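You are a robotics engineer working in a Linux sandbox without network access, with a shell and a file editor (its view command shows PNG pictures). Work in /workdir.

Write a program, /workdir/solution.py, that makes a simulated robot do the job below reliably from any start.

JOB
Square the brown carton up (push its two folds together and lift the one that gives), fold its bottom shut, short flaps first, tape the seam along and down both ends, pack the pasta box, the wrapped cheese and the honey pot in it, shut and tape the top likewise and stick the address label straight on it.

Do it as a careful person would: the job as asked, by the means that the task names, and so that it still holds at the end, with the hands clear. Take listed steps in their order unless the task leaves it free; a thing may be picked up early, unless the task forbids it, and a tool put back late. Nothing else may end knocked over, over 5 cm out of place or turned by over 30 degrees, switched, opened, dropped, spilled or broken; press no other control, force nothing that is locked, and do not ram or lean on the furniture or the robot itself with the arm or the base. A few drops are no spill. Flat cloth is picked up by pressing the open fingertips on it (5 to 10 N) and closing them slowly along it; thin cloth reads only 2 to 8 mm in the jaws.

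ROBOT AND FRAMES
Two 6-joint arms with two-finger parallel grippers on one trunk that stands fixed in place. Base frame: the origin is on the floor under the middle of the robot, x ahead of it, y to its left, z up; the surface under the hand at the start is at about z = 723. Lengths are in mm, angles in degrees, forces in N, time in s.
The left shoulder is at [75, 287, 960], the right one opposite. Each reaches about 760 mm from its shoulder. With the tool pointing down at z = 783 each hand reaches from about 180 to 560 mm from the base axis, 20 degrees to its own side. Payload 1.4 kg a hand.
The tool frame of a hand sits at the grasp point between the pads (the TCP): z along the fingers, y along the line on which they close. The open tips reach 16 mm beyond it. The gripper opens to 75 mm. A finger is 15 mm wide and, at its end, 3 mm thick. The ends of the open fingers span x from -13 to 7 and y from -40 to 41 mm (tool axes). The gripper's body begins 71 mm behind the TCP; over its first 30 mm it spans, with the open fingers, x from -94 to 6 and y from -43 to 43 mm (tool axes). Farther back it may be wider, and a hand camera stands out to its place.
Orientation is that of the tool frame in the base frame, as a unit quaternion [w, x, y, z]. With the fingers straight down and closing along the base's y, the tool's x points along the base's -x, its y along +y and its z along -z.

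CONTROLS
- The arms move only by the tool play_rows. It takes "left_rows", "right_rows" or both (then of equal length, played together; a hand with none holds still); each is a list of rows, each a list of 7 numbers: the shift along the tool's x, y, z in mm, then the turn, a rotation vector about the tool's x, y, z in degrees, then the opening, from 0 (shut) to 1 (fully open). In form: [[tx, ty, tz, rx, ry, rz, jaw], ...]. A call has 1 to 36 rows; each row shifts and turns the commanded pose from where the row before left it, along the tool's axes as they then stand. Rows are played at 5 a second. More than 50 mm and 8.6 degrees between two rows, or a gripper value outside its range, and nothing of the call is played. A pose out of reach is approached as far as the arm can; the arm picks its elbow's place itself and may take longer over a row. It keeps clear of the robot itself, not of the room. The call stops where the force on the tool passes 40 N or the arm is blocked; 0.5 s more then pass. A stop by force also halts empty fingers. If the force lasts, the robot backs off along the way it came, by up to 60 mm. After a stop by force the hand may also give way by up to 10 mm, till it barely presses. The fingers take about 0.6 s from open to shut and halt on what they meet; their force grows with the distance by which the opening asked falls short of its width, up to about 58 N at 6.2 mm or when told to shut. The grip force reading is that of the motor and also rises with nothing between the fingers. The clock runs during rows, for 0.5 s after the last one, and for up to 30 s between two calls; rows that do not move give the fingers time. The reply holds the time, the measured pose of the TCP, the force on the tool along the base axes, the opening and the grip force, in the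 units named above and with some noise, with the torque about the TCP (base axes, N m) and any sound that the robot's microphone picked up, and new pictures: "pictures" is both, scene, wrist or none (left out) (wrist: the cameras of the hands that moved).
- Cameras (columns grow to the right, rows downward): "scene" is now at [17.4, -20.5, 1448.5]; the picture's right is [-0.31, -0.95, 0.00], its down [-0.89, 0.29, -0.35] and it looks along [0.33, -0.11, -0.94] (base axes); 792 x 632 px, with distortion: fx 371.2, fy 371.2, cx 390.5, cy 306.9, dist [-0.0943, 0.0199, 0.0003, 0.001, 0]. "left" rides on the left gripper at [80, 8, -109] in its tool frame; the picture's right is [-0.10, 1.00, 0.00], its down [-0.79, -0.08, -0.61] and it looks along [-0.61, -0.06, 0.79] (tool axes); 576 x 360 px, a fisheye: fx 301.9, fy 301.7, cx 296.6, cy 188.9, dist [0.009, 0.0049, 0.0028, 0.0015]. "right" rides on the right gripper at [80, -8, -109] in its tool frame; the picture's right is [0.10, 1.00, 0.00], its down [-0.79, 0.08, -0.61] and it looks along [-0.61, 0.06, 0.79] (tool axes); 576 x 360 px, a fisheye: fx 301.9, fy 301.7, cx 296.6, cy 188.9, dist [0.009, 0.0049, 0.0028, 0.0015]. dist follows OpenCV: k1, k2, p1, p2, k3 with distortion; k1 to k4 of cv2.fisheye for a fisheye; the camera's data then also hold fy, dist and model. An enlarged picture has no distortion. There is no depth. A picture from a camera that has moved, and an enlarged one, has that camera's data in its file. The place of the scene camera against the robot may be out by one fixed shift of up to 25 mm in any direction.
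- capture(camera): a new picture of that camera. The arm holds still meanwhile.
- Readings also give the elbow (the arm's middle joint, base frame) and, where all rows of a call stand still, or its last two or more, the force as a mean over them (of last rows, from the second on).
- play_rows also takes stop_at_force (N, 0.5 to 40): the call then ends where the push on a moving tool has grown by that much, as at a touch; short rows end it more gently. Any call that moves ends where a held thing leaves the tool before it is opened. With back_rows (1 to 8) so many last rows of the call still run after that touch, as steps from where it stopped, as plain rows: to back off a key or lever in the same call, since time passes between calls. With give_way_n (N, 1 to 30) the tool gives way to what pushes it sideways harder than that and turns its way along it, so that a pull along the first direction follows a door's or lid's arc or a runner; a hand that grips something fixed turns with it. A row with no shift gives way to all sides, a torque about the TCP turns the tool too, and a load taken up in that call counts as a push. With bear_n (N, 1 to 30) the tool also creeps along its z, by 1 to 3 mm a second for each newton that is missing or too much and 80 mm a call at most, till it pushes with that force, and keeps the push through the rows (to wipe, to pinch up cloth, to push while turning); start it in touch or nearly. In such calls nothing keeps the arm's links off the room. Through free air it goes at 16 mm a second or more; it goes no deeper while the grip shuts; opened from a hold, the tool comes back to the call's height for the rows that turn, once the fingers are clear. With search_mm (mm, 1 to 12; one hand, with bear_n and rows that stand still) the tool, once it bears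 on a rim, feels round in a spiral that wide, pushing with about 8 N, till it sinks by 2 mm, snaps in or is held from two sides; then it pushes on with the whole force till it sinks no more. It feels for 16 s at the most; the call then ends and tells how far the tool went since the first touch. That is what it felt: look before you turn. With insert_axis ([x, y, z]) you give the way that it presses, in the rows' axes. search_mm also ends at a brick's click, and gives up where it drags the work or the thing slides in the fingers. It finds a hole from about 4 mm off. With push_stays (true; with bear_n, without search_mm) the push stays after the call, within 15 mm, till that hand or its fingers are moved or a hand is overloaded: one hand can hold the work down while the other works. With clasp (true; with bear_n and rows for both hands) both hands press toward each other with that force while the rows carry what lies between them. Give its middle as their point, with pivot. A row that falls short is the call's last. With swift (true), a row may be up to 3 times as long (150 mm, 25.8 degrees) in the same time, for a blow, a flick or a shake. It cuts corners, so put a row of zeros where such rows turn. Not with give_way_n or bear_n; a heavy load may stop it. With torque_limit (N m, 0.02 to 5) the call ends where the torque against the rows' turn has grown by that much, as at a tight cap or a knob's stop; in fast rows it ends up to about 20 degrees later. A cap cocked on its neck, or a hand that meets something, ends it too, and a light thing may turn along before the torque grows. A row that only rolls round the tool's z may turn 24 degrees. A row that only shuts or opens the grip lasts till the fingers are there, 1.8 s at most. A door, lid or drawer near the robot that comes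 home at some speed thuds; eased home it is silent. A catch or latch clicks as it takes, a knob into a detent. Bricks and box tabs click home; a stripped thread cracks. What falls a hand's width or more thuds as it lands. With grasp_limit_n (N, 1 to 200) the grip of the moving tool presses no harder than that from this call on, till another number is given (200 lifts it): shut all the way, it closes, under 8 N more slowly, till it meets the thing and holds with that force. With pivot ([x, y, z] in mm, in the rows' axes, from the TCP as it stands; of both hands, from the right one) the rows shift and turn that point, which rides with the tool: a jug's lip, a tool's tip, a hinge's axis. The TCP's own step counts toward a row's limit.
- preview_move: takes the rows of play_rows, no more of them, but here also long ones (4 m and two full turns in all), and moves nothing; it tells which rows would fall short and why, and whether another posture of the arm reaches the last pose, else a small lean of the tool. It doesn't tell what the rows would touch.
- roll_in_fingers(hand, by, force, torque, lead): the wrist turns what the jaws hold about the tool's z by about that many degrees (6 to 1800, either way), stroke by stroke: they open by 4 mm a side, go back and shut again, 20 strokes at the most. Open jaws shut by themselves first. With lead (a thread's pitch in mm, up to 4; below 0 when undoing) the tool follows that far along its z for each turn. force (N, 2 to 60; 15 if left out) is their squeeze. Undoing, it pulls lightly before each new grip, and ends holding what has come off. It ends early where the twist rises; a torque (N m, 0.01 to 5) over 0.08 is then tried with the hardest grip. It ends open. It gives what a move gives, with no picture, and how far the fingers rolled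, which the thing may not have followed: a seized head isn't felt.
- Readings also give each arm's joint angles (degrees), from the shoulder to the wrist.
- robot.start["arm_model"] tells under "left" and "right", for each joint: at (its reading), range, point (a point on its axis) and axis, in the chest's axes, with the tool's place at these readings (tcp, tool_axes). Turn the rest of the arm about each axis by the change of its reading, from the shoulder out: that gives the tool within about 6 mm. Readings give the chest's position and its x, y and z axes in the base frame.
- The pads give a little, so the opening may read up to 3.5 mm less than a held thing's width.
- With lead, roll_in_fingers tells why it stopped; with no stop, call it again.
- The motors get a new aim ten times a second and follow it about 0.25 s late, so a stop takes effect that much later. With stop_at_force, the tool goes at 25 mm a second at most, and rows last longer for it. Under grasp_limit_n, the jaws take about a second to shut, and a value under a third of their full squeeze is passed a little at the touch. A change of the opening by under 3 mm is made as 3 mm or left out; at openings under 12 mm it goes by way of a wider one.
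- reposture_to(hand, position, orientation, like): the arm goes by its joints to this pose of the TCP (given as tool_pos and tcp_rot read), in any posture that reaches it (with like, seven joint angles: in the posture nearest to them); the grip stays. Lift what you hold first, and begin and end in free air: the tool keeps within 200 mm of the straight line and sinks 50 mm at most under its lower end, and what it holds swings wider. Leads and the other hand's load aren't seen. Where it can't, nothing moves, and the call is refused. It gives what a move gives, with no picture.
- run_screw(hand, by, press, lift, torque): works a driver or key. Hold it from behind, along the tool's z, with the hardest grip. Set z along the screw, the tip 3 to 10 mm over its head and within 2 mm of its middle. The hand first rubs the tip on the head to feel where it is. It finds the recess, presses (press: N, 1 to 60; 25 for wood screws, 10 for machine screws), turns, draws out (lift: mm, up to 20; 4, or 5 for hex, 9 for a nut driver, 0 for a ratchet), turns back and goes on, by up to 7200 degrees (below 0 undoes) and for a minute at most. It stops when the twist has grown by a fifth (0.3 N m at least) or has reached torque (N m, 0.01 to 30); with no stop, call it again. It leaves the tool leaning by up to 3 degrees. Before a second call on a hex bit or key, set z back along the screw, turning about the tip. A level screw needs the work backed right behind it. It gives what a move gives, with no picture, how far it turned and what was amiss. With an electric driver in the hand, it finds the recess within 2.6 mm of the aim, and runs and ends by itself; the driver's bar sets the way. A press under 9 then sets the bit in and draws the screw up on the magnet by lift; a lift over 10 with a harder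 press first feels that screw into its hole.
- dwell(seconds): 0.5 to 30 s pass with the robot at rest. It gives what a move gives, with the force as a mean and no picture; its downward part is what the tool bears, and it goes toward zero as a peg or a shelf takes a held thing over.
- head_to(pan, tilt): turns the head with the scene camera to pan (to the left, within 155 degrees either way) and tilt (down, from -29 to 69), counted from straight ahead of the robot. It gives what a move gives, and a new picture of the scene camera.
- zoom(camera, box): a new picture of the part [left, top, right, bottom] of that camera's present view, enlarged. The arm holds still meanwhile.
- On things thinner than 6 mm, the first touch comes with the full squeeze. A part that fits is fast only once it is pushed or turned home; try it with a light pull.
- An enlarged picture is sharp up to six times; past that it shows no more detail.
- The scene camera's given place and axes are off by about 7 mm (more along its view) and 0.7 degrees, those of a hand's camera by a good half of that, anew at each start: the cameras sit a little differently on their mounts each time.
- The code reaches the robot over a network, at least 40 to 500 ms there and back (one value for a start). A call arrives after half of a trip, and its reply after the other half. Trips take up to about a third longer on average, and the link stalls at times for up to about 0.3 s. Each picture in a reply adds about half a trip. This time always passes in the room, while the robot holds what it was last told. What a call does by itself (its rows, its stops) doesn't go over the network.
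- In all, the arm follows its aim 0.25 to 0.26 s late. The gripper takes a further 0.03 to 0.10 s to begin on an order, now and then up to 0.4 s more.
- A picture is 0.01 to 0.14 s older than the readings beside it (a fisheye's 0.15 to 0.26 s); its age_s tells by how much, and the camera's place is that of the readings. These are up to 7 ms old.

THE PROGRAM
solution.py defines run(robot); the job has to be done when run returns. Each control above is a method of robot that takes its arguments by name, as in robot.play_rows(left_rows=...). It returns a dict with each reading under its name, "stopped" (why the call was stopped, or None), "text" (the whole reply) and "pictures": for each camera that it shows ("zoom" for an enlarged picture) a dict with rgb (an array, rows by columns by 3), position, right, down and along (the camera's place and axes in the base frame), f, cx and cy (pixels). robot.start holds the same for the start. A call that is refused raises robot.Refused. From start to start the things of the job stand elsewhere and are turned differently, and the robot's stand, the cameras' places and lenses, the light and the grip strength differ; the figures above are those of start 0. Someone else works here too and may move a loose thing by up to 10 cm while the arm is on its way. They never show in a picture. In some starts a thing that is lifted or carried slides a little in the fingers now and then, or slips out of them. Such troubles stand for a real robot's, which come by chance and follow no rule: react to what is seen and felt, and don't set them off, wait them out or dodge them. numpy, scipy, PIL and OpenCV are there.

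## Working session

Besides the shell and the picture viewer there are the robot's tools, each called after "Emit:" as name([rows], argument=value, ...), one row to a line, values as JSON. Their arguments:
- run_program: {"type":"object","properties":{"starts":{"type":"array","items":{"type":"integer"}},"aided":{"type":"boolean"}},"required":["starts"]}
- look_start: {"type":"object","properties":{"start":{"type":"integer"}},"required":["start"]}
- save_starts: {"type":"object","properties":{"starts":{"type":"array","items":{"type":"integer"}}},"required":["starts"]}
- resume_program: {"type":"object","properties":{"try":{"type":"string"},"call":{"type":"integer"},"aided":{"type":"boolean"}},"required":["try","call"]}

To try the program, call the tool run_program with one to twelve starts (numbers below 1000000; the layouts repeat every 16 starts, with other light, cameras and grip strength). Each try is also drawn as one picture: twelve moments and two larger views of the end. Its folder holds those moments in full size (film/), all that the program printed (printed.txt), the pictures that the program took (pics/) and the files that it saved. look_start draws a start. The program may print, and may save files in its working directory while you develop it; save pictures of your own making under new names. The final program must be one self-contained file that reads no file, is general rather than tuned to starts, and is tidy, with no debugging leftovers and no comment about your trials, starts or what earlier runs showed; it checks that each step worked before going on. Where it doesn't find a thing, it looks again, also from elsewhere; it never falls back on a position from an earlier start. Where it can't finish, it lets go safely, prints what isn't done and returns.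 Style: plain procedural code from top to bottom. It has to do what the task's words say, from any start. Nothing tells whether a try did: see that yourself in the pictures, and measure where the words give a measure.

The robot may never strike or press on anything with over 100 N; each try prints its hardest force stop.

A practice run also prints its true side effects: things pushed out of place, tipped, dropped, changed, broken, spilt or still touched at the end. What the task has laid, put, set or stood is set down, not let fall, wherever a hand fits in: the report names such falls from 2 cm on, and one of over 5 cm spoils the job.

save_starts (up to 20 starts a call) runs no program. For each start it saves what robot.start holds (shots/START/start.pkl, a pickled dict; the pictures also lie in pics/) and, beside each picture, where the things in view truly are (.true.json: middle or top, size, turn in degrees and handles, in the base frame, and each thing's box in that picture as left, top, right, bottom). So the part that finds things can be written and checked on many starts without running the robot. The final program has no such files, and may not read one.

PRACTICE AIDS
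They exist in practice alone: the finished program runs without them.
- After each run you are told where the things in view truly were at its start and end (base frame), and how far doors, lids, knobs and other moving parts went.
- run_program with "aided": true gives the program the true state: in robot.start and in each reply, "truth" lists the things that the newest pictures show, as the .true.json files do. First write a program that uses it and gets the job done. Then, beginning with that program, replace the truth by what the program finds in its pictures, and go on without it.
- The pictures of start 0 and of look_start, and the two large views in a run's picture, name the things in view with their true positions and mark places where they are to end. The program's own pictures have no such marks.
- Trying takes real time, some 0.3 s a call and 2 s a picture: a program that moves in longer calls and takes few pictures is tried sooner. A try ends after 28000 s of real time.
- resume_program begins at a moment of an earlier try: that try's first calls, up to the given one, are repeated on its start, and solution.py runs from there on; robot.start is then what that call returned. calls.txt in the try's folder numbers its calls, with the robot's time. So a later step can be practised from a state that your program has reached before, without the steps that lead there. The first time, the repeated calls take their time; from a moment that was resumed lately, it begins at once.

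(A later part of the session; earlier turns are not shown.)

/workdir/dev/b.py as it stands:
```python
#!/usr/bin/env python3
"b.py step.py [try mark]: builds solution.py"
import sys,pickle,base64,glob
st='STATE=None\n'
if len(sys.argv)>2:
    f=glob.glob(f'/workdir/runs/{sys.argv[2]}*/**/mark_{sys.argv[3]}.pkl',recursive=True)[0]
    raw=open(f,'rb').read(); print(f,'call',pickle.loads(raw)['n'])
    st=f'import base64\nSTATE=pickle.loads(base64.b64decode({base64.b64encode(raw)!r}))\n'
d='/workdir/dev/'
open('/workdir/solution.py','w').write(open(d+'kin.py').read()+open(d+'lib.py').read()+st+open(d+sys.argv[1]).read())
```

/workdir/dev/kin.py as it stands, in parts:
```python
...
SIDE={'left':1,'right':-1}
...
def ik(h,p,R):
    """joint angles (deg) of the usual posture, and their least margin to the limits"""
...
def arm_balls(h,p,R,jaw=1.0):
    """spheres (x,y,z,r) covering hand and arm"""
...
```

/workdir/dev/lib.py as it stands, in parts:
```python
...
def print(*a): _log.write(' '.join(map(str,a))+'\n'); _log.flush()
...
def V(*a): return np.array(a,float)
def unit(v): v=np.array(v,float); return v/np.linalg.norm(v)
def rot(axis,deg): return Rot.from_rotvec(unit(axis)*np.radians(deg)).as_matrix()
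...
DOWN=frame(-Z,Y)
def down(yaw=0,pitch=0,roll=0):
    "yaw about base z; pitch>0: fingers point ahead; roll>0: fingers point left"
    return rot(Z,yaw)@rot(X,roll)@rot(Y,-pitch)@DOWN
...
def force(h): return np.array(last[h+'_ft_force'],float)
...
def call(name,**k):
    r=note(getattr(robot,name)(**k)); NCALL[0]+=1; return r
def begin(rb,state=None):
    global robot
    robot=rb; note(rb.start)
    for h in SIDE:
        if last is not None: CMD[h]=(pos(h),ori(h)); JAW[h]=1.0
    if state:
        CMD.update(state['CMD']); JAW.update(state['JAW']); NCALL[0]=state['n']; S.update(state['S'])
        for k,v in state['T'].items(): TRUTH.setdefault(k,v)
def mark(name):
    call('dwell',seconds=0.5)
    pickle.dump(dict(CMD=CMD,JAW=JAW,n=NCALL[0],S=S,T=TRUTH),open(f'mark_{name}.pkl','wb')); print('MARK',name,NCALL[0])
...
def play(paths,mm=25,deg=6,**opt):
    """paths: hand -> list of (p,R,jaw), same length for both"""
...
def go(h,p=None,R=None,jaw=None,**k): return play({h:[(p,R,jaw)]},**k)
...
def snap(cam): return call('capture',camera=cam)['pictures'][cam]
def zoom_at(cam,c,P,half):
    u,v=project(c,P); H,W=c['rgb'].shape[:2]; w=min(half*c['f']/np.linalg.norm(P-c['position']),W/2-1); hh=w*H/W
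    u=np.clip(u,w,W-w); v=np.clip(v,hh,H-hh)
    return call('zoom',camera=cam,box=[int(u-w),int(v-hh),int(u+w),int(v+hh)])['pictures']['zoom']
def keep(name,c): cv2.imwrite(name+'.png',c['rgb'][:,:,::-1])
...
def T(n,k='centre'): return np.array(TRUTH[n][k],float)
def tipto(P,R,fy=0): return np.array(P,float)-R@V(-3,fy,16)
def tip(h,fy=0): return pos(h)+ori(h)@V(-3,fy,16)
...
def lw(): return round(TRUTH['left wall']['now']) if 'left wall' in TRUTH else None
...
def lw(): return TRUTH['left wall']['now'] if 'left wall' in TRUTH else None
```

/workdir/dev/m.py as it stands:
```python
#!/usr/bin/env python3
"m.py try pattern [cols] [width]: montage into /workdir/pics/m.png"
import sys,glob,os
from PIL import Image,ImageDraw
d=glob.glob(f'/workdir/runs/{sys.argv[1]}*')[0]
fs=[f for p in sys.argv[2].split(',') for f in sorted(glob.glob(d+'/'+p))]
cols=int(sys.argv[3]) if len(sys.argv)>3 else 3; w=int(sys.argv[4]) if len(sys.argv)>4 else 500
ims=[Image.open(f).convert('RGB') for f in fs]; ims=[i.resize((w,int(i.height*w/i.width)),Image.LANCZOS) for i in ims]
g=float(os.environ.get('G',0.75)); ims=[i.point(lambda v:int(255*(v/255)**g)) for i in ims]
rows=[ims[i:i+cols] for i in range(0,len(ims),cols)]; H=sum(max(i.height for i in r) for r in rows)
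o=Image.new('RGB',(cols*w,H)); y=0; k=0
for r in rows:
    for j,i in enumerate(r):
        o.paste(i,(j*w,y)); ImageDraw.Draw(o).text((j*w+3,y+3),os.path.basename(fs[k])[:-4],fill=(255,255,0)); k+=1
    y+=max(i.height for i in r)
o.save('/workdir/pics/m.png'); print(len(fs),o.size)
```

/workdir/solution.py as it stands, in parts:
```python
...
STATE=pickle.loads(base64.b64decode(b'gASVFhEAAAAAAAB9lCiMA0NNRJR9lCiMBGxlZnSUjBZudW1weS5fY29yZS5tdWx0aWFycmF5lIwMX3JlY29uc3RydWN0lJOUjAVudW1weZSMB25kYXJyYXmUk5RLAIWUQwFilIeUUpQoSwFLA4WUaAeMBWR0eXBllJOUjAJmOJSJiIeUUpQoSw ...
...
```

Emit:
resume_program(try="017_start10", call=46, aided=true)

```text
start 10: the program ran to its end; ended at 161 s after 25 calls; force stops 0; side effects: parcel left is still touched; picture: runs/018_start10/film.png
truly, at the start (base frame, mm): pasta box middle [517.0, 396.0, 750.0], turned 133.0 degrees; brown carton inside top [407.0, 114.0, 806.0], turned -91.0 degrees; wrapped cheese middle [321.0, 364.0, 740.0], turned 144.0 degrees; honey pot middle [398.0, -456.0, 751.0], turned 46.0 degrees; address label middle [665.0, 279.0, 795.0], turned -112.0 degrees; brown carton back bottom flap middle [356.0, -45.0, 734.0], turned to 0.0 degrees (shut 90.0, open 0.0); brown carton front bottom flap middle [360.0, 115.0, 725.0], turned to 0.0 degrees (shut 90.0, open 0.0); brown carton back wall middle [448.0, -47.0, 734.0], turned to 178.0 degrees (shut 90.0, open 0.0); brown carton left bottom flap middle [365.0, 155.0, 731.0], turned to 0.0 degrees (shut 90.0, open 0.0); brown carton left wall middle [452.0, 153.0, 731.0], turned to 2.0 degrees (shut 90.0, open 0.0); brown carton back top flap middle [539.0, -50.0, 734.0], turned to 0.0 degrees (shut 90.0, open 0.0); brown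 carton front top flap middle [543.0, 110.0, 725.0], turned to 0.0 degrees (shut 90.0, open 0.0); brown carton left top flap middle [540.0, 150.0, 731.0], turned to 0.0 degrees (shut 90.0, open 0.0); red tape gun middle [443.0, -330.0, 749.0], turned 4.0 degrees
truly, at the end (base frame, mm): brown carton middle [460.0, 89.0, 725.0], turned -91.0 degrees; pasta box middle [517.0, 396.0, 750.0], turned 133.0 degrees; brown carton inside top [415.0, 90.0, 806.0], turned -91.0 degrees; wrapped cheese middle [321.0, 364.0, 740.0], turned 144.0 degrees; honey pot middle [398.0, -456.0, 751.0], turned 46.0 degrees; address label middle [665.0, 279.0, 795.0], turned -112.0 degrees; brown carton back wall middle [458.0, -47.0, 813.0], turned to 148.1 degrees (shut 90.0, open 0.0); brown carton right wall middle [457.0, -100.0, 767.0], turned to 31.9 degrees (shut 90.0, open 0.0); brown carton left wall middle [461.0, 142.0, 771.0], turned to 31.9 degrees (shut 90.0, open 0.0); brown carton back bottom flap middle [366.0, -45.0, 813.0], turned to 0.0 degrees (shut 90.0, open 0.0); brown carton back top flap middle [549.0, -48.0, 813.0], turned to 0.0 degrees (shut 90.0, open 0.0); brown carton right bottom flap middle [369.0, -98.0, 767.0], turned to -0.0 degrees (shut 90.0, open 0.0); brown carton left bottom flap middle [373.0, 144.0, 771.0], turned to 0.0 degrees (shut 90.0, open 0.0); brown carton right top flap middle [544.0, -101.0, 767.0], turned to -0.0 degrees (shut 90.0, open 0.0); brown carton left top flap middle [548.0, 140.0, 770.0], turned to 1.3 degrees (shut 90.0, open 0.0); brown carton front bottom flap middle [368.0, 91.0, 725.0], turned to 0.5 degrees (shut 90.0, open 0.0)
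truly, parts that move: brown carton back bottom flap turns from 90 (shut) to 0 (open) degrees: 0 at the start, 0 to 0 on the way, 0 at the end; brown carton front bottom flap turns from 90 (shut) to 0 (open) degrees: 0 at the start, 0 to 0.6 on the way, 0.5 at the end; brown carton back wall turns from 90 (shut) to 0 (open) degrees: 178 at the start, 87.3 to 178 on the way, 148.1 at the end; brown carton left bottom flap turns from 90 (shut) to 0 (open) degrees: 0 at the start, 0 to 0 on the way, 0 at the end; brown carton left wall turns from 90 (shut) to 0 (open) degrees: 2 at the start, 2 to 92.8 on the way, 31.9 at the end; brown carton back top flap turns from 90 (shut) to 0 (open) degrees: 0 at the start, 0 to 0 on the way, 0 at the end; brown carton front top flap turns from 90 (shut) to 0 (open) degrees: 0 at the start, 0 to 0.3 on the way, 0.3 at the end; brown carton left top flap turns from 90 (shut) to 0 (open) degrees: 0 at the start, 0 to 3.9 on the way, 1.3 at the end
```

```bash
cd /workdir; cat runs/018*/log.txt
```

```text
rel 32.1 [459.5  91.  725. ]
  5s 32.1
  35s 32.1
95 tips [457.2 210.4 726.4] [451.6  -0.8 850.4] F [-0.7  0.3  0. ] [-7.7 -3.3  2.4] ang 32.1 [459.5  90.5 725. ]
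  rel 32.1 [459.5  90.  725. ]
  5s 32.1
100 tips [457.2 210.3 726.5] [452.    9.4 848.8] F [-1.4  0.2  1.4] [-8.8 -3.4  1.7] ang 32.1 [459.5  90.  725. ]
  rel 32.1 [459.5  90.  725. ]
  5s 32.1
105 tips [457.2 210.2 726.4] [451.8  20.6 847.8] F [-0.5  0.5  0.2] [-9.6 -3.4  1.9] ang 32.1 [459.5  90.  725. ]
  rel 32.1 [459.5  90.  725. ]
  5s 32.1
110 tips [457.1 210.2 726.6] [452.4  30.3 845.6] F [ 0.9  0.9 -0.5] [-8.7 -3.5  2.2] ang 32.0 [459.5  89.5 725. ]
  rel 32.0 [459.5  89.5 725. ]
  5s 32.0
115 tips [457.1 210.  726.7] [452.3  40.7 841.5] F [-0.6  1.1  0. ] [-8.5 -3.7  1.4] ang 32.0 [459.5  89.5 725. ]
  rel 32.0 [459.5  89.5 725. ]
  5s 32.0
120 tips [457.1 209.8 726.7] [450.4  49.1 837. ] F [0.1 0.4 0.9] [-8.6 -4.6  2. ] ang 31.9 [459.5  89.  725. ]
  rel 31.9 [459.5  89.  725. ]
  5s 31.9
MARK end 71
```

```bash
cd /workdir/dev; cat > t10.py <<'E'
def run(rb):
    begin(rb,STATE)
    def geo():
        global C,u,v,yaw
        C=T('front bottom flap','pivot'); u=unit(np.cross(T('front bottom flap','axis'),Z)); C=C+u*51; v=np.cross(Z,u); C[2]=723; yaw=np.degrees(np.arctan2(u[1],u[0]))
    geo(); print(C,u)
    def W(th,s,off):
        R=down(yaw,0,60)
        t=np.radians(th); f=C-v*(120+s*np.cos(t))+Z*(4+s*np.sin(t)); n=-v*np.sin(t)-Z*np.cos(t)
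        return (tipto(f+n*(off+4),R),R,0)
    def L(a,z,rl): R=down(yaw,0,-rl); return (tipto(C+v*a+Z*z,R),R,0)
    play({'right':[(CMD['right'][0]+Z*80,),(CMD['right'][0]+Z*80-v*300,)]})
    play({'left':[L(130,8,35),L(110,8,40),L(60,8,55)]},mm=15); geo(); print(C,lw()); go('left',*L(125,-3,55))
    for top in (60,90,105,120,135):
        th0=lw()
        play({'right':[W(th0,190,40),W(th0,150,15),W(th0,150,0)]},mm=15)
        ths=list(np.arange(th0+10,top,10))+[top]
        play({'right':[W(th,150 if th<55 else 135,-5) for th in ths]},mm=10); print(top,'tips',tip('left'),tip('right'),'F',force('left'),force('right'),'ang',lw(),T('front bottom flap','pivot'))
        keep(f'a{top:03d}',zoom_at('scene',snap('scene'),C,300))
        for th in np.arange(top-15,20,-15):
            a=lw(); go('right',*W(th,150 if th<55 else 135,0),mm=10); print('   back',th,lw(),force('right'))
            if abs(lw()-a)<1 and th<top-20: break
        go('right',*W(lw()-10,200,20),mm=15)
        call('dwell',seconds=5); print('  5s',lw()); geo()
    keep('b1',zoom_at('scene',snap('scene'),C,300))
    mark('end')
E
python3 b.py t10.py 018 end
```

```text
/workdir/runs/018_start10/mark_end.pkl call 71
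```

Emit:
resume_program(try="018_start10", call=71, aided=true)

```text
start 10: the program ran to its end; ended at 269 s after 54 calls; force stops 0; side effects: none; picture: runs/019_start10/film.png
truly, at the start (base frame, mm): pasta box middle [517.0, 396.0, 750.0], turned 133.0 degrees; brown carton inside top [407.0, 114.0, 806.0], turned -91.0 degrees; wrapped cheese middle [321.0, 364.0, 740.0], turned 144.0 degrees; honey pot middle [398.0, -456.0, 751.0], turned 46.0 degrees; address label middle [665.0, 279.0, 795.0], turned -112.0 degrees; brown carton back bottom flap middle [356.0, -45.0, 734.0], turned to 0.0 degrees (shut 90.0, open 0.0); brown carton front bottom flap middle [360.0, 115.0, 725.0], turned to 0.0 degrees (shut 90.0, open 0.0); brown carton back wall middle [448.0, -47.0, 734.0], turned to 178.0 degrees (shut 90.0, open 0.0); brown carton left bottom flap middle [365.0, 155.0, 731.0], turned to 0.0 degrees (shut 90.0, open 0.0); brown carton left wall middle [452.0, 153.0, 731.0], turned to 2.0 degrees (shut 90.0, open 0.0); brown carton back top flap middle [539.0, -50.0, 734.0], turned to 0.0 degrees (shut 90.0, open 0.0); brown carton front top flap middle [543.0, 110.0, 725.0], turned to 0.0 degrees (shut 90.0, open 0.0); brown carton left top flap middle [540.0, 150.0, 731.0], turned to 0.0 degrees (shut 90.0, open 0.0); red tape gun middle [443.0, -330.0, 749.0], turned 4.0 degrees
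truly, at the end (base frame, mm): brown carton middle [451.0, 34.0, 725.0], turned -89.0 degrees; pasta box middle [517.0, 396.0, 750.0], turned 133.0 degrees; brown carton inside top [407.0, 34.0, 806.0], turned -89.0 degrees; wrapped cheese middle [321.0, 364.0, 740.0], turned 144.0 degrees; honey pot middle [398.0, -456.0, 751.0], turned 46.0 degrees; address label middle [665.0, 279.0, 795.0], turned -112.0 degrees; red tape gun middle [443.0, -331.0, 749.0], turned 4.0 degrees; brown carton left wall middle [450.0, 89.0, 772.0], turned to 33.5 degrees (shut 90.0, open 0.0); brown carton left top flap middle [538.0, 90.0, 772.0], turned to 0.7 degrees (shut 90.0, open 0.0); brown carton left bottom flap middle [363.0, 88.0, 773.0], turned to -1.2 degrees (shut 90.0, open 0.0); brown carton right wall middle [455.0, -153.0, 769.0], turned to 33.5 degrees (shut 90.0, open 0.0); brown carton front top flap middle [543.0, 36.0, 725.0], turned to 0.1 degrees (shut 90.0, open 0.0); brown carton front bottom flap middle [360.0, 33.0, 726.0], turned to 1.2 degrees (shut 90.0, open 0.0); brown carton right top flap middle [543.0, -151.0, 769.0], turned to -0.1 degrees (shut 90.0, open 0.0); brown carton right bottom flap middle [368.0, -155.0, 769.0], turned to -0.1 degrees (shut 90.0, open 0.0); brown carton back wall middle [454.0, -99.0, 817.0], turned to 146.5 degrees (shut 90.0, open 0.0)
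truly, parts that move: brown carton back bottom flap turns from 90 (shut) to 0 (open) degrees: 0 at the start, 0 to 0 on the way, 0 at the end; brown carton front bottom flap turns from 90 (shut) to 0 (open) degrees: 0 at the start, 0 to 1.5 on the way, 1.2 at the end; brown carton back wall turns from 90 (shut) to 0 (open) degrees: 178 at the start, 87.3 to 178 on the way, 146.5 at the end; brown carton left bottom flap turns from 90 (shut) to 0 (open) degrees: 0 at the start, -1.2 to 0 on the way, -1.2 at the end; brown carton left wall turns from 90 (shut) to 0 (open) degrees: 2 at the start, 2 to 92.8 on the way, 33.5 at the end; brown carton back top flap turns from 90 (shut) to 0 (open) degrees: 0 at the start, 0 to 0 on the way, 0 at the end; brown carton front top flap turns from 90 (shut) to 0 (open) degrees: 0 at the start, 0 to 0.1 on the way, 0.1 at the end; brown carton left top flap turns from 90 (shut) to 0 (open) degrees: 0 at the start, 0 to 3.9 on the way, 0.7 at the end
```

```bash
cd /workdir; cat runs/019*/log.txt; python3 dev/m.py 019 'a???.png,b?.png' 3 500
```

```text
[460.  89. 723.] [ 1. -0.  0.]
  !! reach right [ 443.6 -380.6  920.2] [-25.1  58.7  43.  100.5  49.8 -32.2] -12.5
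  TEXT 72 right hand out of reach, approached as far as the arm can: row 15 (row 15: joint 4 at its end (1 is at the shoulder); short by 25.0 mm and 0.0 degrees)
[457.   32.5 723. ] 29.4
60 tips [456.6 156.6 725.4] [ 449.1 -159.7  841.3] F [ 1.5 -0.1  3. ] [ 8.9 -4.5 -2.3] ang 58.6 [406.  35. 725.]
   back 45 43.9 [-6.9  3.7  2.3]
   back 30 32.7 [-7.1  4.5  2.5]
  5s 32.7
90 tips [456.6 156.3 725.5] [449.6 -88.4 860.4] F [ 0.9 -0.9  3.2] [ 9.  -2.5 -3.6] ang 66.4 [403.  37. 755.]
   back 75 56.6 [-8.   1.3  0.6]
   back 60 53.9 [-8.   2.3  1.2]
   back 45 46.9 [-7.3  3.7  1.8]
   back 30 33.0 [-7.6  2.7  3.1]
  5s 32.9
105 tips [456.6 156.2 725.4] [446.1 -53.1 859.1] F [0.6 0.2 2.9] [ 7.6 -2.4 -2.3] ang 52.9 [402.  49. 785.]
   back 90 51.2 [-5.3  0.1  0.1]
   back 75 50.6 [-7.7  2.   1.3]
  5s 33.1
120 tips [456.4 157.3 724.8] [445.8 -26.7 862. ] F [0.2 2.8 3.4] [  1.3 -18.6  13.8] ang 36.8 [404.  58. 797.]
   back 105 36.0 [ 0.9  0.6 -3.8]
   back 90 37.1 [-7.1  1.  -0.3]
   back 75 38.0 [-7.9  1.2  1.5]
  5s 32.2
135 tips [456.3 158.3 725.2] [445.3   7.4 828.5] F [1.9 3.7 2.6] [-6.5 -3.5  2.4] ang 33.7 [394.  71. 795.]
   back 120 34.5 [ 3.4  1.8 -4.9]
   back 105 35.9 [ 1.   0.1 -4.6]
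   back 90 37.0 [-5.4  0.8 -0.5]
   back 75 38.0 [-8.1  2.5 -0.4]
   back 60 39.1 [-8.1  3.1  1.4]
   back 45 41.0 [-7.9  2.8  0.8]
   back 30 34.1 [-7.9  3.2  2.6]
  5s 33.5
MARK end 125
6 (1500, 796)
```

View /workdir/pics/m.png

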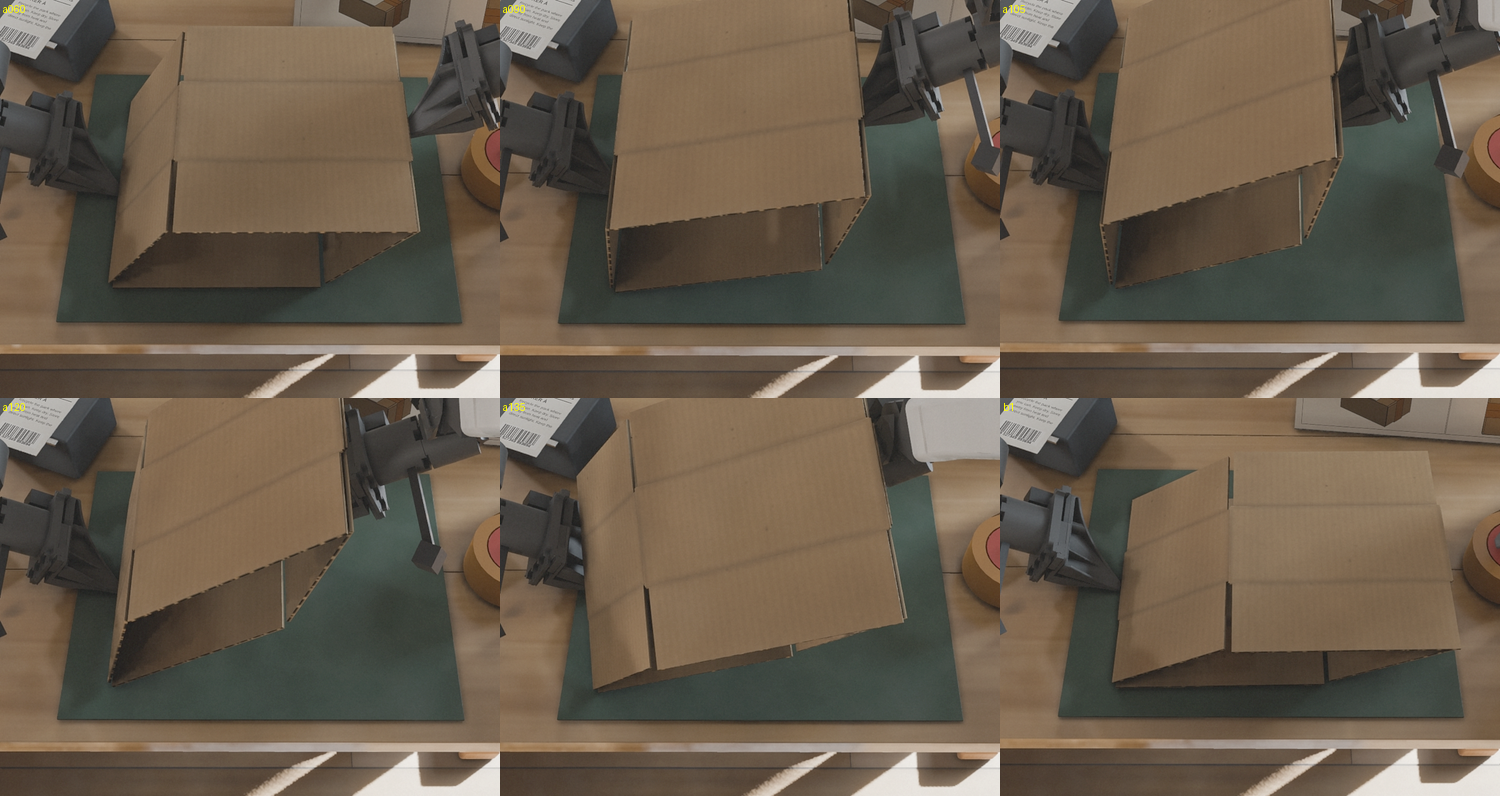

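```bash
cd /workdir/dev
cat > t10.py <<'E'
def run(rb):
    begin(rb,STATE)
    def geo():
        global C,u,v,yaw
        C=T('front bottom flap','pivot'); u=unit(np.cross(T('front bottom flap','axis'),Z)); C=C+u*51; v=np.cross(Z,u); C[2]=723; yaw=np.degrees(np.arctan2(u[1],u[0]))
    geo(); print(C,u)
    G=32
    def F(th,inn,steep=None):
        R=down(yaw,0,32); t=np.radians(th); f=C-v*(120+160*np.cos(t))+Z*(4+160*np.sin(t)); d=unit(C+v*120+Z*4-f)
        if steep: d=v*np.cos(np.radians(steep))-Z*np.sin(np.radians(steep))
        # lower tip lies on the right wall (or the corner on its face), upper tip on the back wall
        dz=G*np.sin(np.radians(32)); lo=f+Z*(4-dz)+v*(dz/np.tan(np.radians(max(th,58))))-v*4
        return (tipto(lo+d*inn,R,-G/2),R,G/75)
    def L(a,z,rl): R=down(yaw,0,-rl); return (tipto(C+v*a+Z*z,R),R,0)
    go('left',*L(122,-3,50))
    th0=lw(); p,R,j=F(th0,-20); play({'right':[(p+Z*15,R,j),(p,R,j),F(th0,8)]},mm=15)
    for th in (45,60,75,90,100):
        go('right',*F(th,20),mm=10); print(th,'tips',tip('left'),tip('right'),'F',force('left'),force('right'),'ang',lw(),T('front bottom flap','pivot'))
    keep('a0',zoom_at('scene',snap('scene'),C,300))
    go('right',*F(100,15,60),mm=10); print(lw(),force('right'))
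    play({'left':[L(150,8,50),L(260,100,45)]},mm=15); print(lw(),force('right'),T('front bottom flap','pivot'))
    mark('a100')
    for th in (110,120,130,135,140):
        go('right',*F(th,12,60),mm=10); print(th,'tips',tip('right'),'F',force('right'),'ang',lw(),T('front bottom flap','pivot'))
    keep('a1',zoom_at('scene',snap('scene'),C,300))
    for th in (120,110,100,90,80):
        go('right',*F(th,-5,60),mm=10); print(th,'back',tip('right'),'F',force('right'),'ang',lw(),T('front bottom flap','pivot'))
    go('right',CMD['right'][0]+Z*40); go('right',CMD['right'][0]-v*100); print(lw()); call('dwell',seconds=20); print(lw())
    keep('a2',zoom_at('scene',snap('scene'),C,300))
    mark('end')
E
python3 b.py t10.py 019 end
```

```text
/workdir/runs/019_start10/mark_end.pkl call 125
```

Emit:
resume_program(try="019_start10", call=125, aided=true)

```text
start 10: the program ran to its end; ended at 321 s after 30 calls; force stops 0; side effects: none; picture: runs/020_start10/film.png
truly, at the start (base frame, mm): pasta box middle [517.0, 396.0, 750.0], turned 133.0 degrees; brown carton inside top [407.0, 114.0, 806.0], turned -91.0 degrees; wrapped cheese middle [321.0, 364.0, 740.0], turned 144.0 degrees; honey pot middle [398.0, -456.0, 751.0], turned 46.0 degrees; address label middle [665.0, 279.0, 795.0], turned -112.0 degrees; brown carton back bottom flap middle [356.0, -45.0, 734.0], turned to 0.0 degrees (shut 90.0, open 0.0); brown carton front bottom flap middle [360.0, 115.0, 725.0], turned to 0.0 degrees (shut 90.0, open 0.0); brown carton back wall middle [448.0, -47.0, 734.0], turned to 178.0 degrees (shut 90.0, open 0.0); brown carton left bottom flap middle [365.0, 155.0, 731.0], turned to 0.0 degrees (shut 90.0, open 0.0); brown carton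 left wall middle [452.0, 153.0, 731.0], turned to 2.0 degrees (shut 90.0, open 0.0); brown carton back top flap middle [539.0, -50.0, 734.0], turned to 0.0 degrees (shut 90.0, open 0.0); brown carton front top flap middle [543.0, 110.0, 725.0], turned to 0.0 degrees (shut 90.0, open 0.0); brown carton left top flap middle [540.0, 150.0, 731.0], turned to 0.0 degrees (shut 90.0, open 0.0); red tape gun middle [443.0, -330.0, 749.0], turned 4.0 degrees
truly, at the end (base frame, mm): brown carton middle [452.0, 36.0, 725.0], turned -89.0 degrees; pasta box middle [517.0, 396.0, 750.0], turned 133.0 degrees; brown carton inside top [408.0, 36.0, 806.0], turned -89.0 degrees; wrapped cheese middle [321.0, 364.0, 740.0], turned 144.0 degrees; honey pot middle [398.0, -456.0, 751.0], turned 46.0 degrees; address label middle [665.0, 279.0, 795.0], turned -112.0 degrees; brown carton left wall middle [451.0, 147.0, 806.0], turned to 82.0 degrees (shut 90.0, open 0.0); brown carton left bottom flap middle [363.0, 147.0, 806.0], turned to -1.2 degrees (shut 90.0, open 0.0); brown carton right wall middle [454.0, -97.0, 806.0], turned to 82.0 degrees (shut 90.0, open 0.0); brown carton left top flap middle [538.0, 148.0, 806.0], turned to 0.7 degrees (shut 90.0, open 0.0); brown carton right bottom flap middle [367.0, -98.0, 805.0], turned to -0.1 degrees (shut 90.0, open 0.0); brown carton right top flap middle [541.0, -96.0, 805.0], turned to -0.1 degrees (shut 90.0, open 0.0); red tape gun middle [443.0, -331.0, 749.0], turned 4.0 degrees; brown carton back wall middle [452.0, 14.0, 887.0], turned to 98.0 degrees (shut 90.0, open 0.0); brown carton back bottom flap middle [361.0, 13.0, 887.0], turned to 0.0 degrees (shut 90.0, open 0.0); brown carton back top flap middle [544.0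, 15.0, 887.0], turned to 0.0 degrees (shut 90.0, open 0.0)
truly, parts that move: brown carton back bottom flap turns from 90 (shut) to 0 (open) degrees: 0 at the start, 0 to 0 on the way, 0 at the end; brown carton front bottom flap turns from 90 (shut) to 0 (open) degrees: 0 at the start, 0 to 1.5 on the way, 1.2 at the end; brown carton back wall turns from 90 (shut) to 0 (open) degrees: 178 at the start, 45 to 178 on the way, 98 at the end; brown carton left bottom flap turns from 90 (shut) to 0 (open) degrees: 0 at the start, -1.2 to 0 on the way, -1.2 at the end; brown carton left wall turns from 90 (shut) to 0 (open) degrees: 2 at the start, 2 to 135 on the way, 82 at the end; brown carton back top flap turns from 90 (shut) to 0 (open) degrees: 0 at the start, 0 to 0 on the way, 0 at the end; brown carton front top flap turns from 90 (shut) to 0 (open) degrees: 0 at the start, 0 to 0 on the way, 0 at the end; brown carton left top flap turns from 90 (shut) to 0 (open) degrees: 0 at the start, 0 to 1.3 on the way, 0.7 at the end
```

```bash
cd /workdir; cat runs/020*/log.txt; python3 dev/m.py 020 'a?.png' 3 500
```

```text
[452.  34. 723.] [ 1.  0. -0.]
45 tips [452.4 156.1 724.6] [ 445.6 -171.3  833.2] F [4.4 3.4 2.6] [ 1.4 -8.8  4. ] ang 46.0 [401.  36. 725.]
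60 tips [452.4 156.1 724.6] [ 445.2 -136.3  858.5] F [4.4 5.  2.7] [ 1.  -7.9  6.4] ang 61.5 [401.  36. 725.]
75 tips [452.4 156.1 724.6] [ 444.4 -100.   874.2] F [4.2 4.3 2.8] [-1.1 -5.2  5.8] ang 76.9 [401.  36. 726.]
90 tips [452.4 156.1 724.6] [443.4 -61.  879.3] F [3.4 3.8 3. ] [-3.2 -2.9  4. ] ang 92.9 [402.  35. 726.]
100 tips [452.4 156.1 724.6] [443.  -36.3 877.2] F [4.7 5.  2.5] [-7.5 -3.7  2.1] ang 102.9 [402.  35. 726.]
102.5 [9.1 2.7 3.6]
101.7 [6.2 2.2 4.3] [401.  35. 725.]
MARK a100 137
110 tips [442.  -20.8 872.6] F [-7.7 -4.6  2.3] ang 108.3 [401.  35. 725.]
120 tips [441.6   1.9 861.3] F [-8.1 -3.4  3.1] ang 118.6 [401.  35. 725.]
130 tips [440.8  20.7 846.7] F [-8.1 -3.1  2.4] ang 128.5 [401.  35. 725.]
135 tips [440.6  30.  836.6] F [-7.3 -3.5  2.6] ang 134.1 [401.  35. 725.]
140 tips [439.   33.2 832.6] F [-4.6 -9.  14.3] ang 135.0 [401.  36. 725.]
120 back [442.7  -7.  867.2] F [ 2.   0.8 -3.2] ang 115.7 [401.  36. 725.]
110 back [445.7 -30.5 879.4] F [ 9.1  3.2 -0.5] ang 104.9 [401.  36. 725.]
100 back [447.2 -55.2 885.3] F [ 9.5  2.8 -0.3] ang 95.4 [402.  36. 725.]
90 back [448.3 -80.3 887.9] F [9.9 2.1 0.2] ang 86.1 [402.  36. 725.]
80 back [ 448.9 -104.7  886. ] F [ 8.6  2.1 -0.6] ang 82.2 [402.  36. 725.]
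82.0
82.0
MARK end 155
3 (1500, 398)
```

View /workdir/pics/m.png

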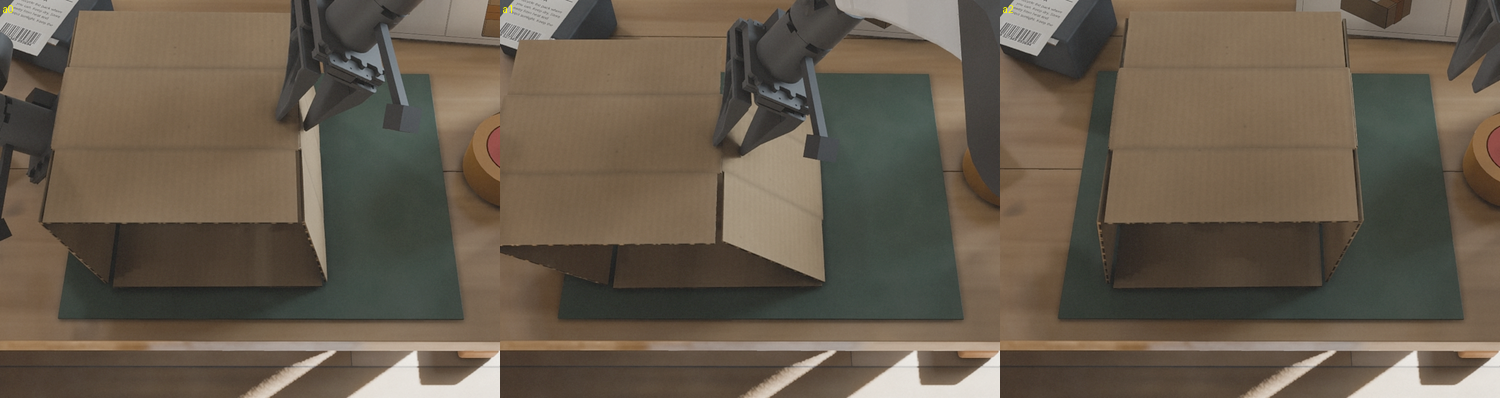

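```bash
cd /workdir/dev
cat > s1.py <<'E'
exec(open('off.py').read())
import itertools
def gunpose(c,yaw,s,z,psi):
    t=rot(Z,yaw)@X; up=np.cos(np.radians(psi))*Z+np.sin(np.radians(psi))*t
    xg=-up; yg=-(np.cos(np.radians(psi))*t-np.sin(np.radians(psi))*Z); G=np.column_stack([xg,yg,np.cross(xg,yg)])
    return V(c[0],c[1],z)+t*s,G
def traj(top): return [(-132,top-50,-5),(-132,top+12,0),(-60,top+12,10),(40,top+12,30),(132,top+12,50),(132,top-50,52),(140,top-50,30)]
def margin(h,p,R):
    q,m=ik(h,p,R)
    if m<-15: return m
    B=arm_balls(h,p,R,0.3); k=B[5:16]
    body=np.min(np.hypot(np.maximum(k[:,0],0),np.maximum(np.abs(k[:,1])-170,0))[-6:])-185
    return min(m,body/3,q[1]+45)
res=[]
for h in SIDE:
  for flip in (0,1):
    for g2 in (0,1):
      for al in (-20,0,20,35,50):
        Rg=rot(Y,-al)@DOWN
        if g2: Rg=Rg@rot(Z,180)
        if flip: Rg=rot(X,180)@Rg
        for yaw in range(0,360,15):
          best=[]
          for c in [(420,-100),(420,0),(480,-100),(480,0),(420,80),(480,80)]:
            m=99
            for top in (905,830):
              for s,z,psi in traj(top)[::-1]:
                o,G=gunpose(c,yaw,s,z,psi); m=min(m,margin(h,o+G@V(-200,34,0),G@Rg))
                if m<-15: break
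              if m<-15: break
            best.append(round(m))
          if max(best)>0: res.append((h,flip,g2,al,yaw,best))
for r in res: print(r)
E
time python3 s1.py
```

```text
('left', 0, 1, -20, 45, [-13, -19, 1, -13, -17, -24])
('left', 0, 1, 0, 45, [-14, -16, 1, -1, -18, -5])
('left', 0, 1, 0, 60, [-10, -12, 6, 4, -14, 1])
('left', 0, 1, 0, 75, [-2, -3, 4, 9, -5, 10])
('left', 0, 1, 20, 45, [-10, -12, 1, -2, -16, -12])
('left', 0, 1, 20, 60, [-4, -6, -1, 9, -9, 7])
('left', 0, 1, 20, 75, [-20, 4, -28, 11, 2, 18])
('left', 0, 1, 20, 90, [-50, -9, -57, -17, 4, 13])
('left', 0, 1, 35, 60, [-22, 2, -30, 5, -1, -9])
('left', 0, 1, 35, 75, [-47, -9, -55, -18, 12, 9])
('left', 1, 1, 0, 255, [-28, -9, -34, 7, -10, 6])
('left', 1, 1, 0, 270, [-32, -18, -42, -24, -4, 7])
('left', 1, 1, 20, 255, [-43, -24, -48, -26, -5, 2])
('right', 0, 1, 0, 90, [-4, -18, 12, -24, -23, -33])
('right', 0, 1, 0, 105, [-10, -9, 5, 7, -18, -25])
('right', 0, 1, 20, 105, [-5, -24, 11, -26, -34, -38])
('right', 1, 1, 0, 285, [-6, -3, 10, 9, -2, 10])
('right', 1, 1, 0, 300, [-15, -12, 0, 4, -10, 6])
('right', 1, 1, 0, 315, [-19, -16, -6, -1, -14, 1])
('right', 1, 1, 20, 270, [6, -9, 19, -17, -42, -49])
('right', 1, 1, 20, 285, [1, 4, 17, 11, -12, -20])
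('right', 1, 1, 20, 300, [-10, -6, 6, 9, -5, 7])
('right', 1, 1, 20, 315, [-17, -12, -16, -2, -10, 1])
('right', 1, 1, 35, 270, [2, -34, -9, -43, -65, -23])
('right', 1, 1, 35, 285, [11, -9, 15, -18, -39, -47])
('right', 1, 1, 35, 300, [-1, 2, -14, 5, -14, -22])
real	0m2.274s
user	0m2.244s
sys	0m0.068s
```

```bash
cd /workdir/dev; cat > s2.py <<'E'
exec(open('s1.py').read().split('res=[]')[0])
for al in (-20,0,20,40):
  Rg=rot(Y,-al)@DOWN
  for top in (735,830,905):
   for yaw in (150,180,195,210,225,240):
    for c in [(450,-100)]:
      print(al,top,yaw,end=' ')
      for psi in (0,25,50,70):
        print('|',psi,[round(margin('right',o+G@V(-200,34,0),G@Rg)) for o,G in (gunpose(c,yaw,s,top+12,psi) for s in (-130,-65,0,65,130))],end=' ')
      print()
E
python3 s2.py | awk '$3!=150'
```

```text
-20 735 180 | 0 [-19, -40, -56, -69, -79] | 25 [-42, -68, -82, -92, -101] | 50 [-69, -97, -109, -116, -120] | 70 [-88, -60, -49, -140, -132] 
-20 735 195 | 0 [-51, -49, -68, -90, -108] | 25 [-68, -71, -99, -117, -134] | 50 [-94, -81, -57, -41, -25] | 70 [-76, -56, -36, -21, -6] 
-20 735 210 | 0 [-76, -70, -75, -88, -66] | 25 [-102, -99, -95, -64, -47] | 50 [-86, -84, -61, -43, -29] | 70 [-73, -71, -43, -28, -15] 
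-20 735 225 | 0 [-105, -102, -98, -94, -71] | 25 [-95, -92, -89, -74, -55] | 50 [-83, -81, -78, -53, -40] | 70 [-72, -70, -60, -40, -28] 
-20 735 240 | 0 [-98, -95, -92, -90, -87] | 25 [-91, -89, -87, -85, -73] | 50 [-81, -79, -78, -76, -57] | 70 [-72, -70, -69, -64, -47] 
-20 830 180 | 0 [-9, -37, -50, -60, -68] | 25 [-43, -63, -74, -82, -89] | 50 [-76, -92, -101, -108, -110] | 70 [-81, -65, -56, -133, -125] 
-20 830 195 | 0 [-41, -40, -67, -84, -100] | 25 [-59, -67, -94, -109, -123] | 50 [-103, -82, -64, -50, -37] | 70 [-86, -60, -44, -30, -18] 
-20 830 210 | 0 [-68, -62, -65, -91, -73] | 25 [-111, -108, -91, -71, -57] | 50 [-95, -94, -66, -51, -39] | 70 [-83, -70, -49, -36, -25] 
-20 830 225 | 0 [-113, -110, -107, -104, -76] | 25 [-103, -101, -99, -77, -63] | 50 [-91, -90, -78, -59, -48] | 70 [-81, -80, -60, -46, -36] 
-20 830 240 | 0 [-106, -104, -101, -99, -97] | 25 [-99, -97, -96, -95, -76] | 50 [-89, -88, -87, -75, -62] | 70 [-80, -79, -79, -61, -52] 
-20 905 180 | 0 [-1, -29, -40, -48, -53] | 25 [-38, -55, -64, -70, -72] | 50 [-70, -84, -91, -95, -93] | 70 [-87, -73, -65, -121, -110] 
-20 905 195 | 0 [-37, -32, -60, -76, -89] | 25 [-52, -63, -85, -99, -111] | 50 [-111, -90, -73, -61, -50] | 70 [-94, -67, -53, -42, -32] 
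-20 905 210 | 0 [-65, -54, -57, -99, -83] | 25 [-117, -116, -99, -80, -67] | 50 [-103, -102, -75, -61, -51] | 70 [-90, -76, -58, -46, -37] 
-20 905 225 | 0 [-119, -117, -115, -112, -85] | 25 [-110, -108, -107, -86, -72] | 50 [-98, -98, -86, -68, -59] | 70 [-88, -88, -68, -55, -46] 
-20 905 240 | 0 [-112, -110, -108, -107, -102] | 25 [-105, -104, -103, -103, -84] | 50 [-96, -96, -95, -83, -71] | 70 [-87, -87, -87, -69, -60] 
0 735 180 | 0 [-62, -62, -62, -62, -62] | 25 [-37, -37, -37, -37, -37] | 50 [-12, -12, -17, -34, -59] | 70 [-3, -17, -33, -54, -80] 
0 735 195 | 0 [-73, -73, -72, -44, -30] | 25 [-73, -72, -43, -29, -17] | 50 [-69, -41, -26, -13, -1] | 70 [-49, -29, -15, -2, 12] 
0 735 210 | 0 [-85, -73, -72, -60, -40] | 25 [-73, -72, -58, -39, -28] | 50 [-69, -58, -37, -25, -15] | 70 [-65, -42, -26, -15, -5] 
0 735 225 | 0 [-97, -73, -73, -72, -56] | 25 [-73, -73, -72, -55, -41] | 50 [-70, -69, -54, -39, -30] | 70 [-65, -64, -42, -30, -22] 
0 735 240 | 0 [-104, -79, -73, -73, -72] | 25 [-78, -73, -73, -72, -62] | 50 [-70, -70, -69, -64, -49] | 70 [-66, -65, -64, -53, -44] 
0 830 180 | 0 [-62, -62, -62, -62, -62] | 25 [-37, -37, -37, -37, -37] | 50 [-12, -12, -12, -12, -12] | 70 [3, 0, -12, -29, -67] 
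0 830 195 | 0 [-82, -82, -82, -55, -43] | 25 [-82, -82, -54, -42, -33] | 50 [-79, -51, -38, -28, -19] | 70 [-54, -38, -26, -15, -5] 
0 830 210 | 0 [-85, -82, -82, -70, -52] | 25 [-82, -82, -68, -51, -41] | 50 [-79, -65, -48, -37, -29] | 70 [-75, -49, -36, -26, -18] 
0 830 225 | 0 [-97, -82, -82, -82, -66] | 25 [-82, -82, -82, -65, -53] | 50 [-79, -79, -62, -49, -41] | 70 [-75, -70, -49, -39, -32] 
0 830 240 | 0 [-104, -81, -82, -82, -82] | 25 [-81, -82, -82, -82, -72] | 50 [-79, -79, -79, -69, -58] | 70 [-75, -75, -75, -57, -50] 
0 905 180 | 0 [-62, -62, -62, -62, -62] | 25 [-37, -37, -37, -37, -37] | 50 [-12, -12, -12, -12, -12] | 70 [3, 4, 5, 5, -11] 
0 905 195 | 0 [-88, -89, -90, -68, -56] | 25 [-89, -91, -67, -55, -48] | 50 [-87, -62, -50, -42, -36] | 70 [-63, -48, -38, -30, -23] 
0 905 210 | 0 [-89, -89, -90, -87, -64] | 25 [-89, -90, -83, -64, -55] | 50 [-87, -77, -59, -49, -43] | 70 [-83, -58, -46, -38, -32] 
0 905 225 | 0 [-101, -88, -89, -90, -80] | 25 [-88, -89, -90, -78, -65] | 50 [-86, -87, -73, -60, -53] | 70 [-83, -79, -58, -49, -43] 
0 905 240 | 0 [-107, -88, -88, -89, -90] | 25 [-88, -89, -89, -90, -91] | 50 [-86, -86, -87, -83, -69] | 70 [-82, -83, -83, -66, -59] 
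20 735 180 | 0 [-7, 18, 17, 15, 12] | 25 [19, 18, 16, 14, 10] | 50 [21, 20, 18, 3, -33] | 70 [8, -8, -29, -62, -153] 
20 735 195 | 0 [-46, -18, -1, 10, 15] | 25 [13, 16, 16, 17, 18] | 50 [12, 11, 11, 11, 15] | 70 [7, 6, 5, 7, 17] 
20 735 210 | 0 [-73, -44, -40, -25, -14] | 25 [-27, -25, -10, -6, -3] | 50 [-5, -1, 1, 2, 3] | 70 [-5, -4, -1, 4, 8] 
20 735 225 | 0 [-90, -63, -49, -52, -36] | 25 [-49, -47, -45, -29, -22] | 50 [-46, -36, -25, -19, -16] | 70 [-51, -32, -23, -17, -13] 
20 735 240 | 0 [-100, -75, -55, -56, -58] | 25 [-64, -54, -56, -58, -43] | 50 [-54, -56, -58, -41, -36] | 70 [-57, -58, -48, -39, -36] 
20 830 180 | 0 [-18, 14, 17, 15, 12] | 25 [19, 18, 16, 14, 9] | 50 [21, 20, 18, 3, -12] | 70 [23, 18, 6, -9, -48] 
20 830 195 | 0 [-55, -28, -22, -8, -4] | 25 [-2, 14, 16, 15, 9] | 50 [12, 11, 11, 11, 10] | 70 [7, 6, 5, 7, 11] 
20 830 210 | 0 [-81, -52, -50, -44, -31] | 25 [-36, -43, -27, -22, -21] | 50 [-20, -15, -15, -15, -15] | 70 [-16, -16, -14, -11, -9] 
20 830 225 | 0 [-97, -70, -58, -62, -54] | 25 [-56, -56, -61, -45, -38] | 50 [-56, -51, -38, -33, -30] | 70 [-62, -41, -33, -28, -25] 
20 830 240 | 0 [-106, -81, -63, -66, -68] | 25 [-70, -63, -66, -68, -61] | 50 [-63, -66, -68, -53, -48] | 70 [-67, -68, -54, -47, -44] 
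20 905 180 | 0 [-32, -7, 17, 15, 12] | 25 [19, 18, 16, 14, 7] | 50 [21, 20, 18, 0, -13] | 70 [23, 23, 6, -10, -41] 
20 905 195 | 0 [-67, -38, -40, -25, -20] | 25 [-16, -4, 1, -2, -8] | 50 [12, 11, 11, 10, -10] | 70 [7, 6, 5, 6, -13] 
20 905 210 | 0 [-91, -63, -57, -62, -47] | 25 [-46, -50, -46, -38, -37] | 50 [-43, -30, -29, -30, -32] | 70 [-28, -28, -27, -26, -25] 
20 905 225 | 0 [-106, -80, -65, -69, -73] | 25 [-66, -63, -68, -64, -54] | 50 [-63, -69, -52, -47, -44] | 70 [-70, -52, -44, -40, -37] 
20 905 240 | 0 [-115, -91, -70, -72, -75] | 25 [-79, -69, -73, -76, -78] | 50 [-70, -73, -76, -70, -62] | 70 [-74, -76, -65, -58, -55] 
40 735 180 | 0 [-15, 17, 19, 17, 15] | 25 [20, 19, 17, 15, 3] | 50 [21, 20, 10, -5, -15] | 70 [1, -17, -46, -164, -132] 
40 735 195 | 0 [-42, -11, 9, 19, 25] | 25 [31, 35, 35, 34, 33] | 50 [31, 30, 25, 14, 7] | 70 [23, 13, 5, -2, 7] 
40 735 210 | 0 [-64, -35, -25, -5, 2] | 25 [3, 20, 23, 23, 19] | 50 [24, 23, 23, 25, 24] | 70 [14, 11, 11, 18, 23] 
40 735 225 | 0 [-80, -53, -33, -37, -17] | 25 [-22, -17, -4, -2, -2] | 50 [18, 15, 10, 5, 2] | 70 [12, 12, 4, 1, -1] 
40 735 240 | 0 [-90, -65, -43, -42, -45] | 25 [-41, -34, -39, -25, -21] | 50 [-29, -20, -18, -18, -19] | 70 [-30, -24, -23, -22, -24] 
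40 830 180 | 0 [-30, -8, 17, 17, 15] | 25 [20, 19, 17, 15, 1] | 50 [21, 20, 6, -10, -27] | 70 [24, 9, -5, -16, -45] 
40 830 195 | 0 [-56, -27, -17, 0, 4] | 25 [14, 30, 33, 32, 25] | 50 [31, 30, 28, 15, 7] | 70 [27, 21, 9, 2, 10] 
40 830 210 | 0 [-77, -49, -35, -29, -18] | 25 [-13, -1, 4, 3, -2] | 50 [24, 23, 23, 14, 0] | 70 [14, 11, 11, 11, 1] 
40 830 225 | 0 [-92, -66, -42, -47, -40] | 25 [-36, -33, -26, -21, -21] | 50 [0, -2, -7, -12, -17] | 70 [12, -2, -10, -14, -16] 
40 830 240 | 0 [-101, -77, -55, -51, -55] | 25 [-54, -43, -48, -53, -42] | 50 [-39, -41, -34, -34, -35] | 70 [-41, -35, -34, -34, -35] 
40 905 180 | 0 [-47, -19, -4, 8, 13] | 25 [20, 19, 17, 15, 0] | 50 [21, 20, 4, -11, -20] | 70 [24, 6, -9, -28, -51] 
40 905 195 | 0 [-72, -44, -31, -21, -13] | 25 [-6, 12, 16, 15, 8] | 50 [31, 30, 26, 13, 6] | 70 [27, 24, 9, -2, -8] 
40 905 210 | 0 [-91, -64, -41, -47, -38] | 25 [-30, -27, -15, -14, -19] | 50 [24, 23, 12, -3, -18] | 70 [14, 11, 11, -8, -19] 
40 905 225 | 0 [-106, -80, -56, -54, -59] | 25 [-52, -40, -47, -41, -38] | 50 [-23, -19, -23, -28, -32] | 70 [-2, -16, -24, -28, -30] 
40 905 240 | 0 [-114, -91, -70, -58, -62] | 25 [-68, -49, -55, -61, -65] | 50 [-47, -55, -55, -50, -50] | 70 [-57, -48, -46, -46, -47] 
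```

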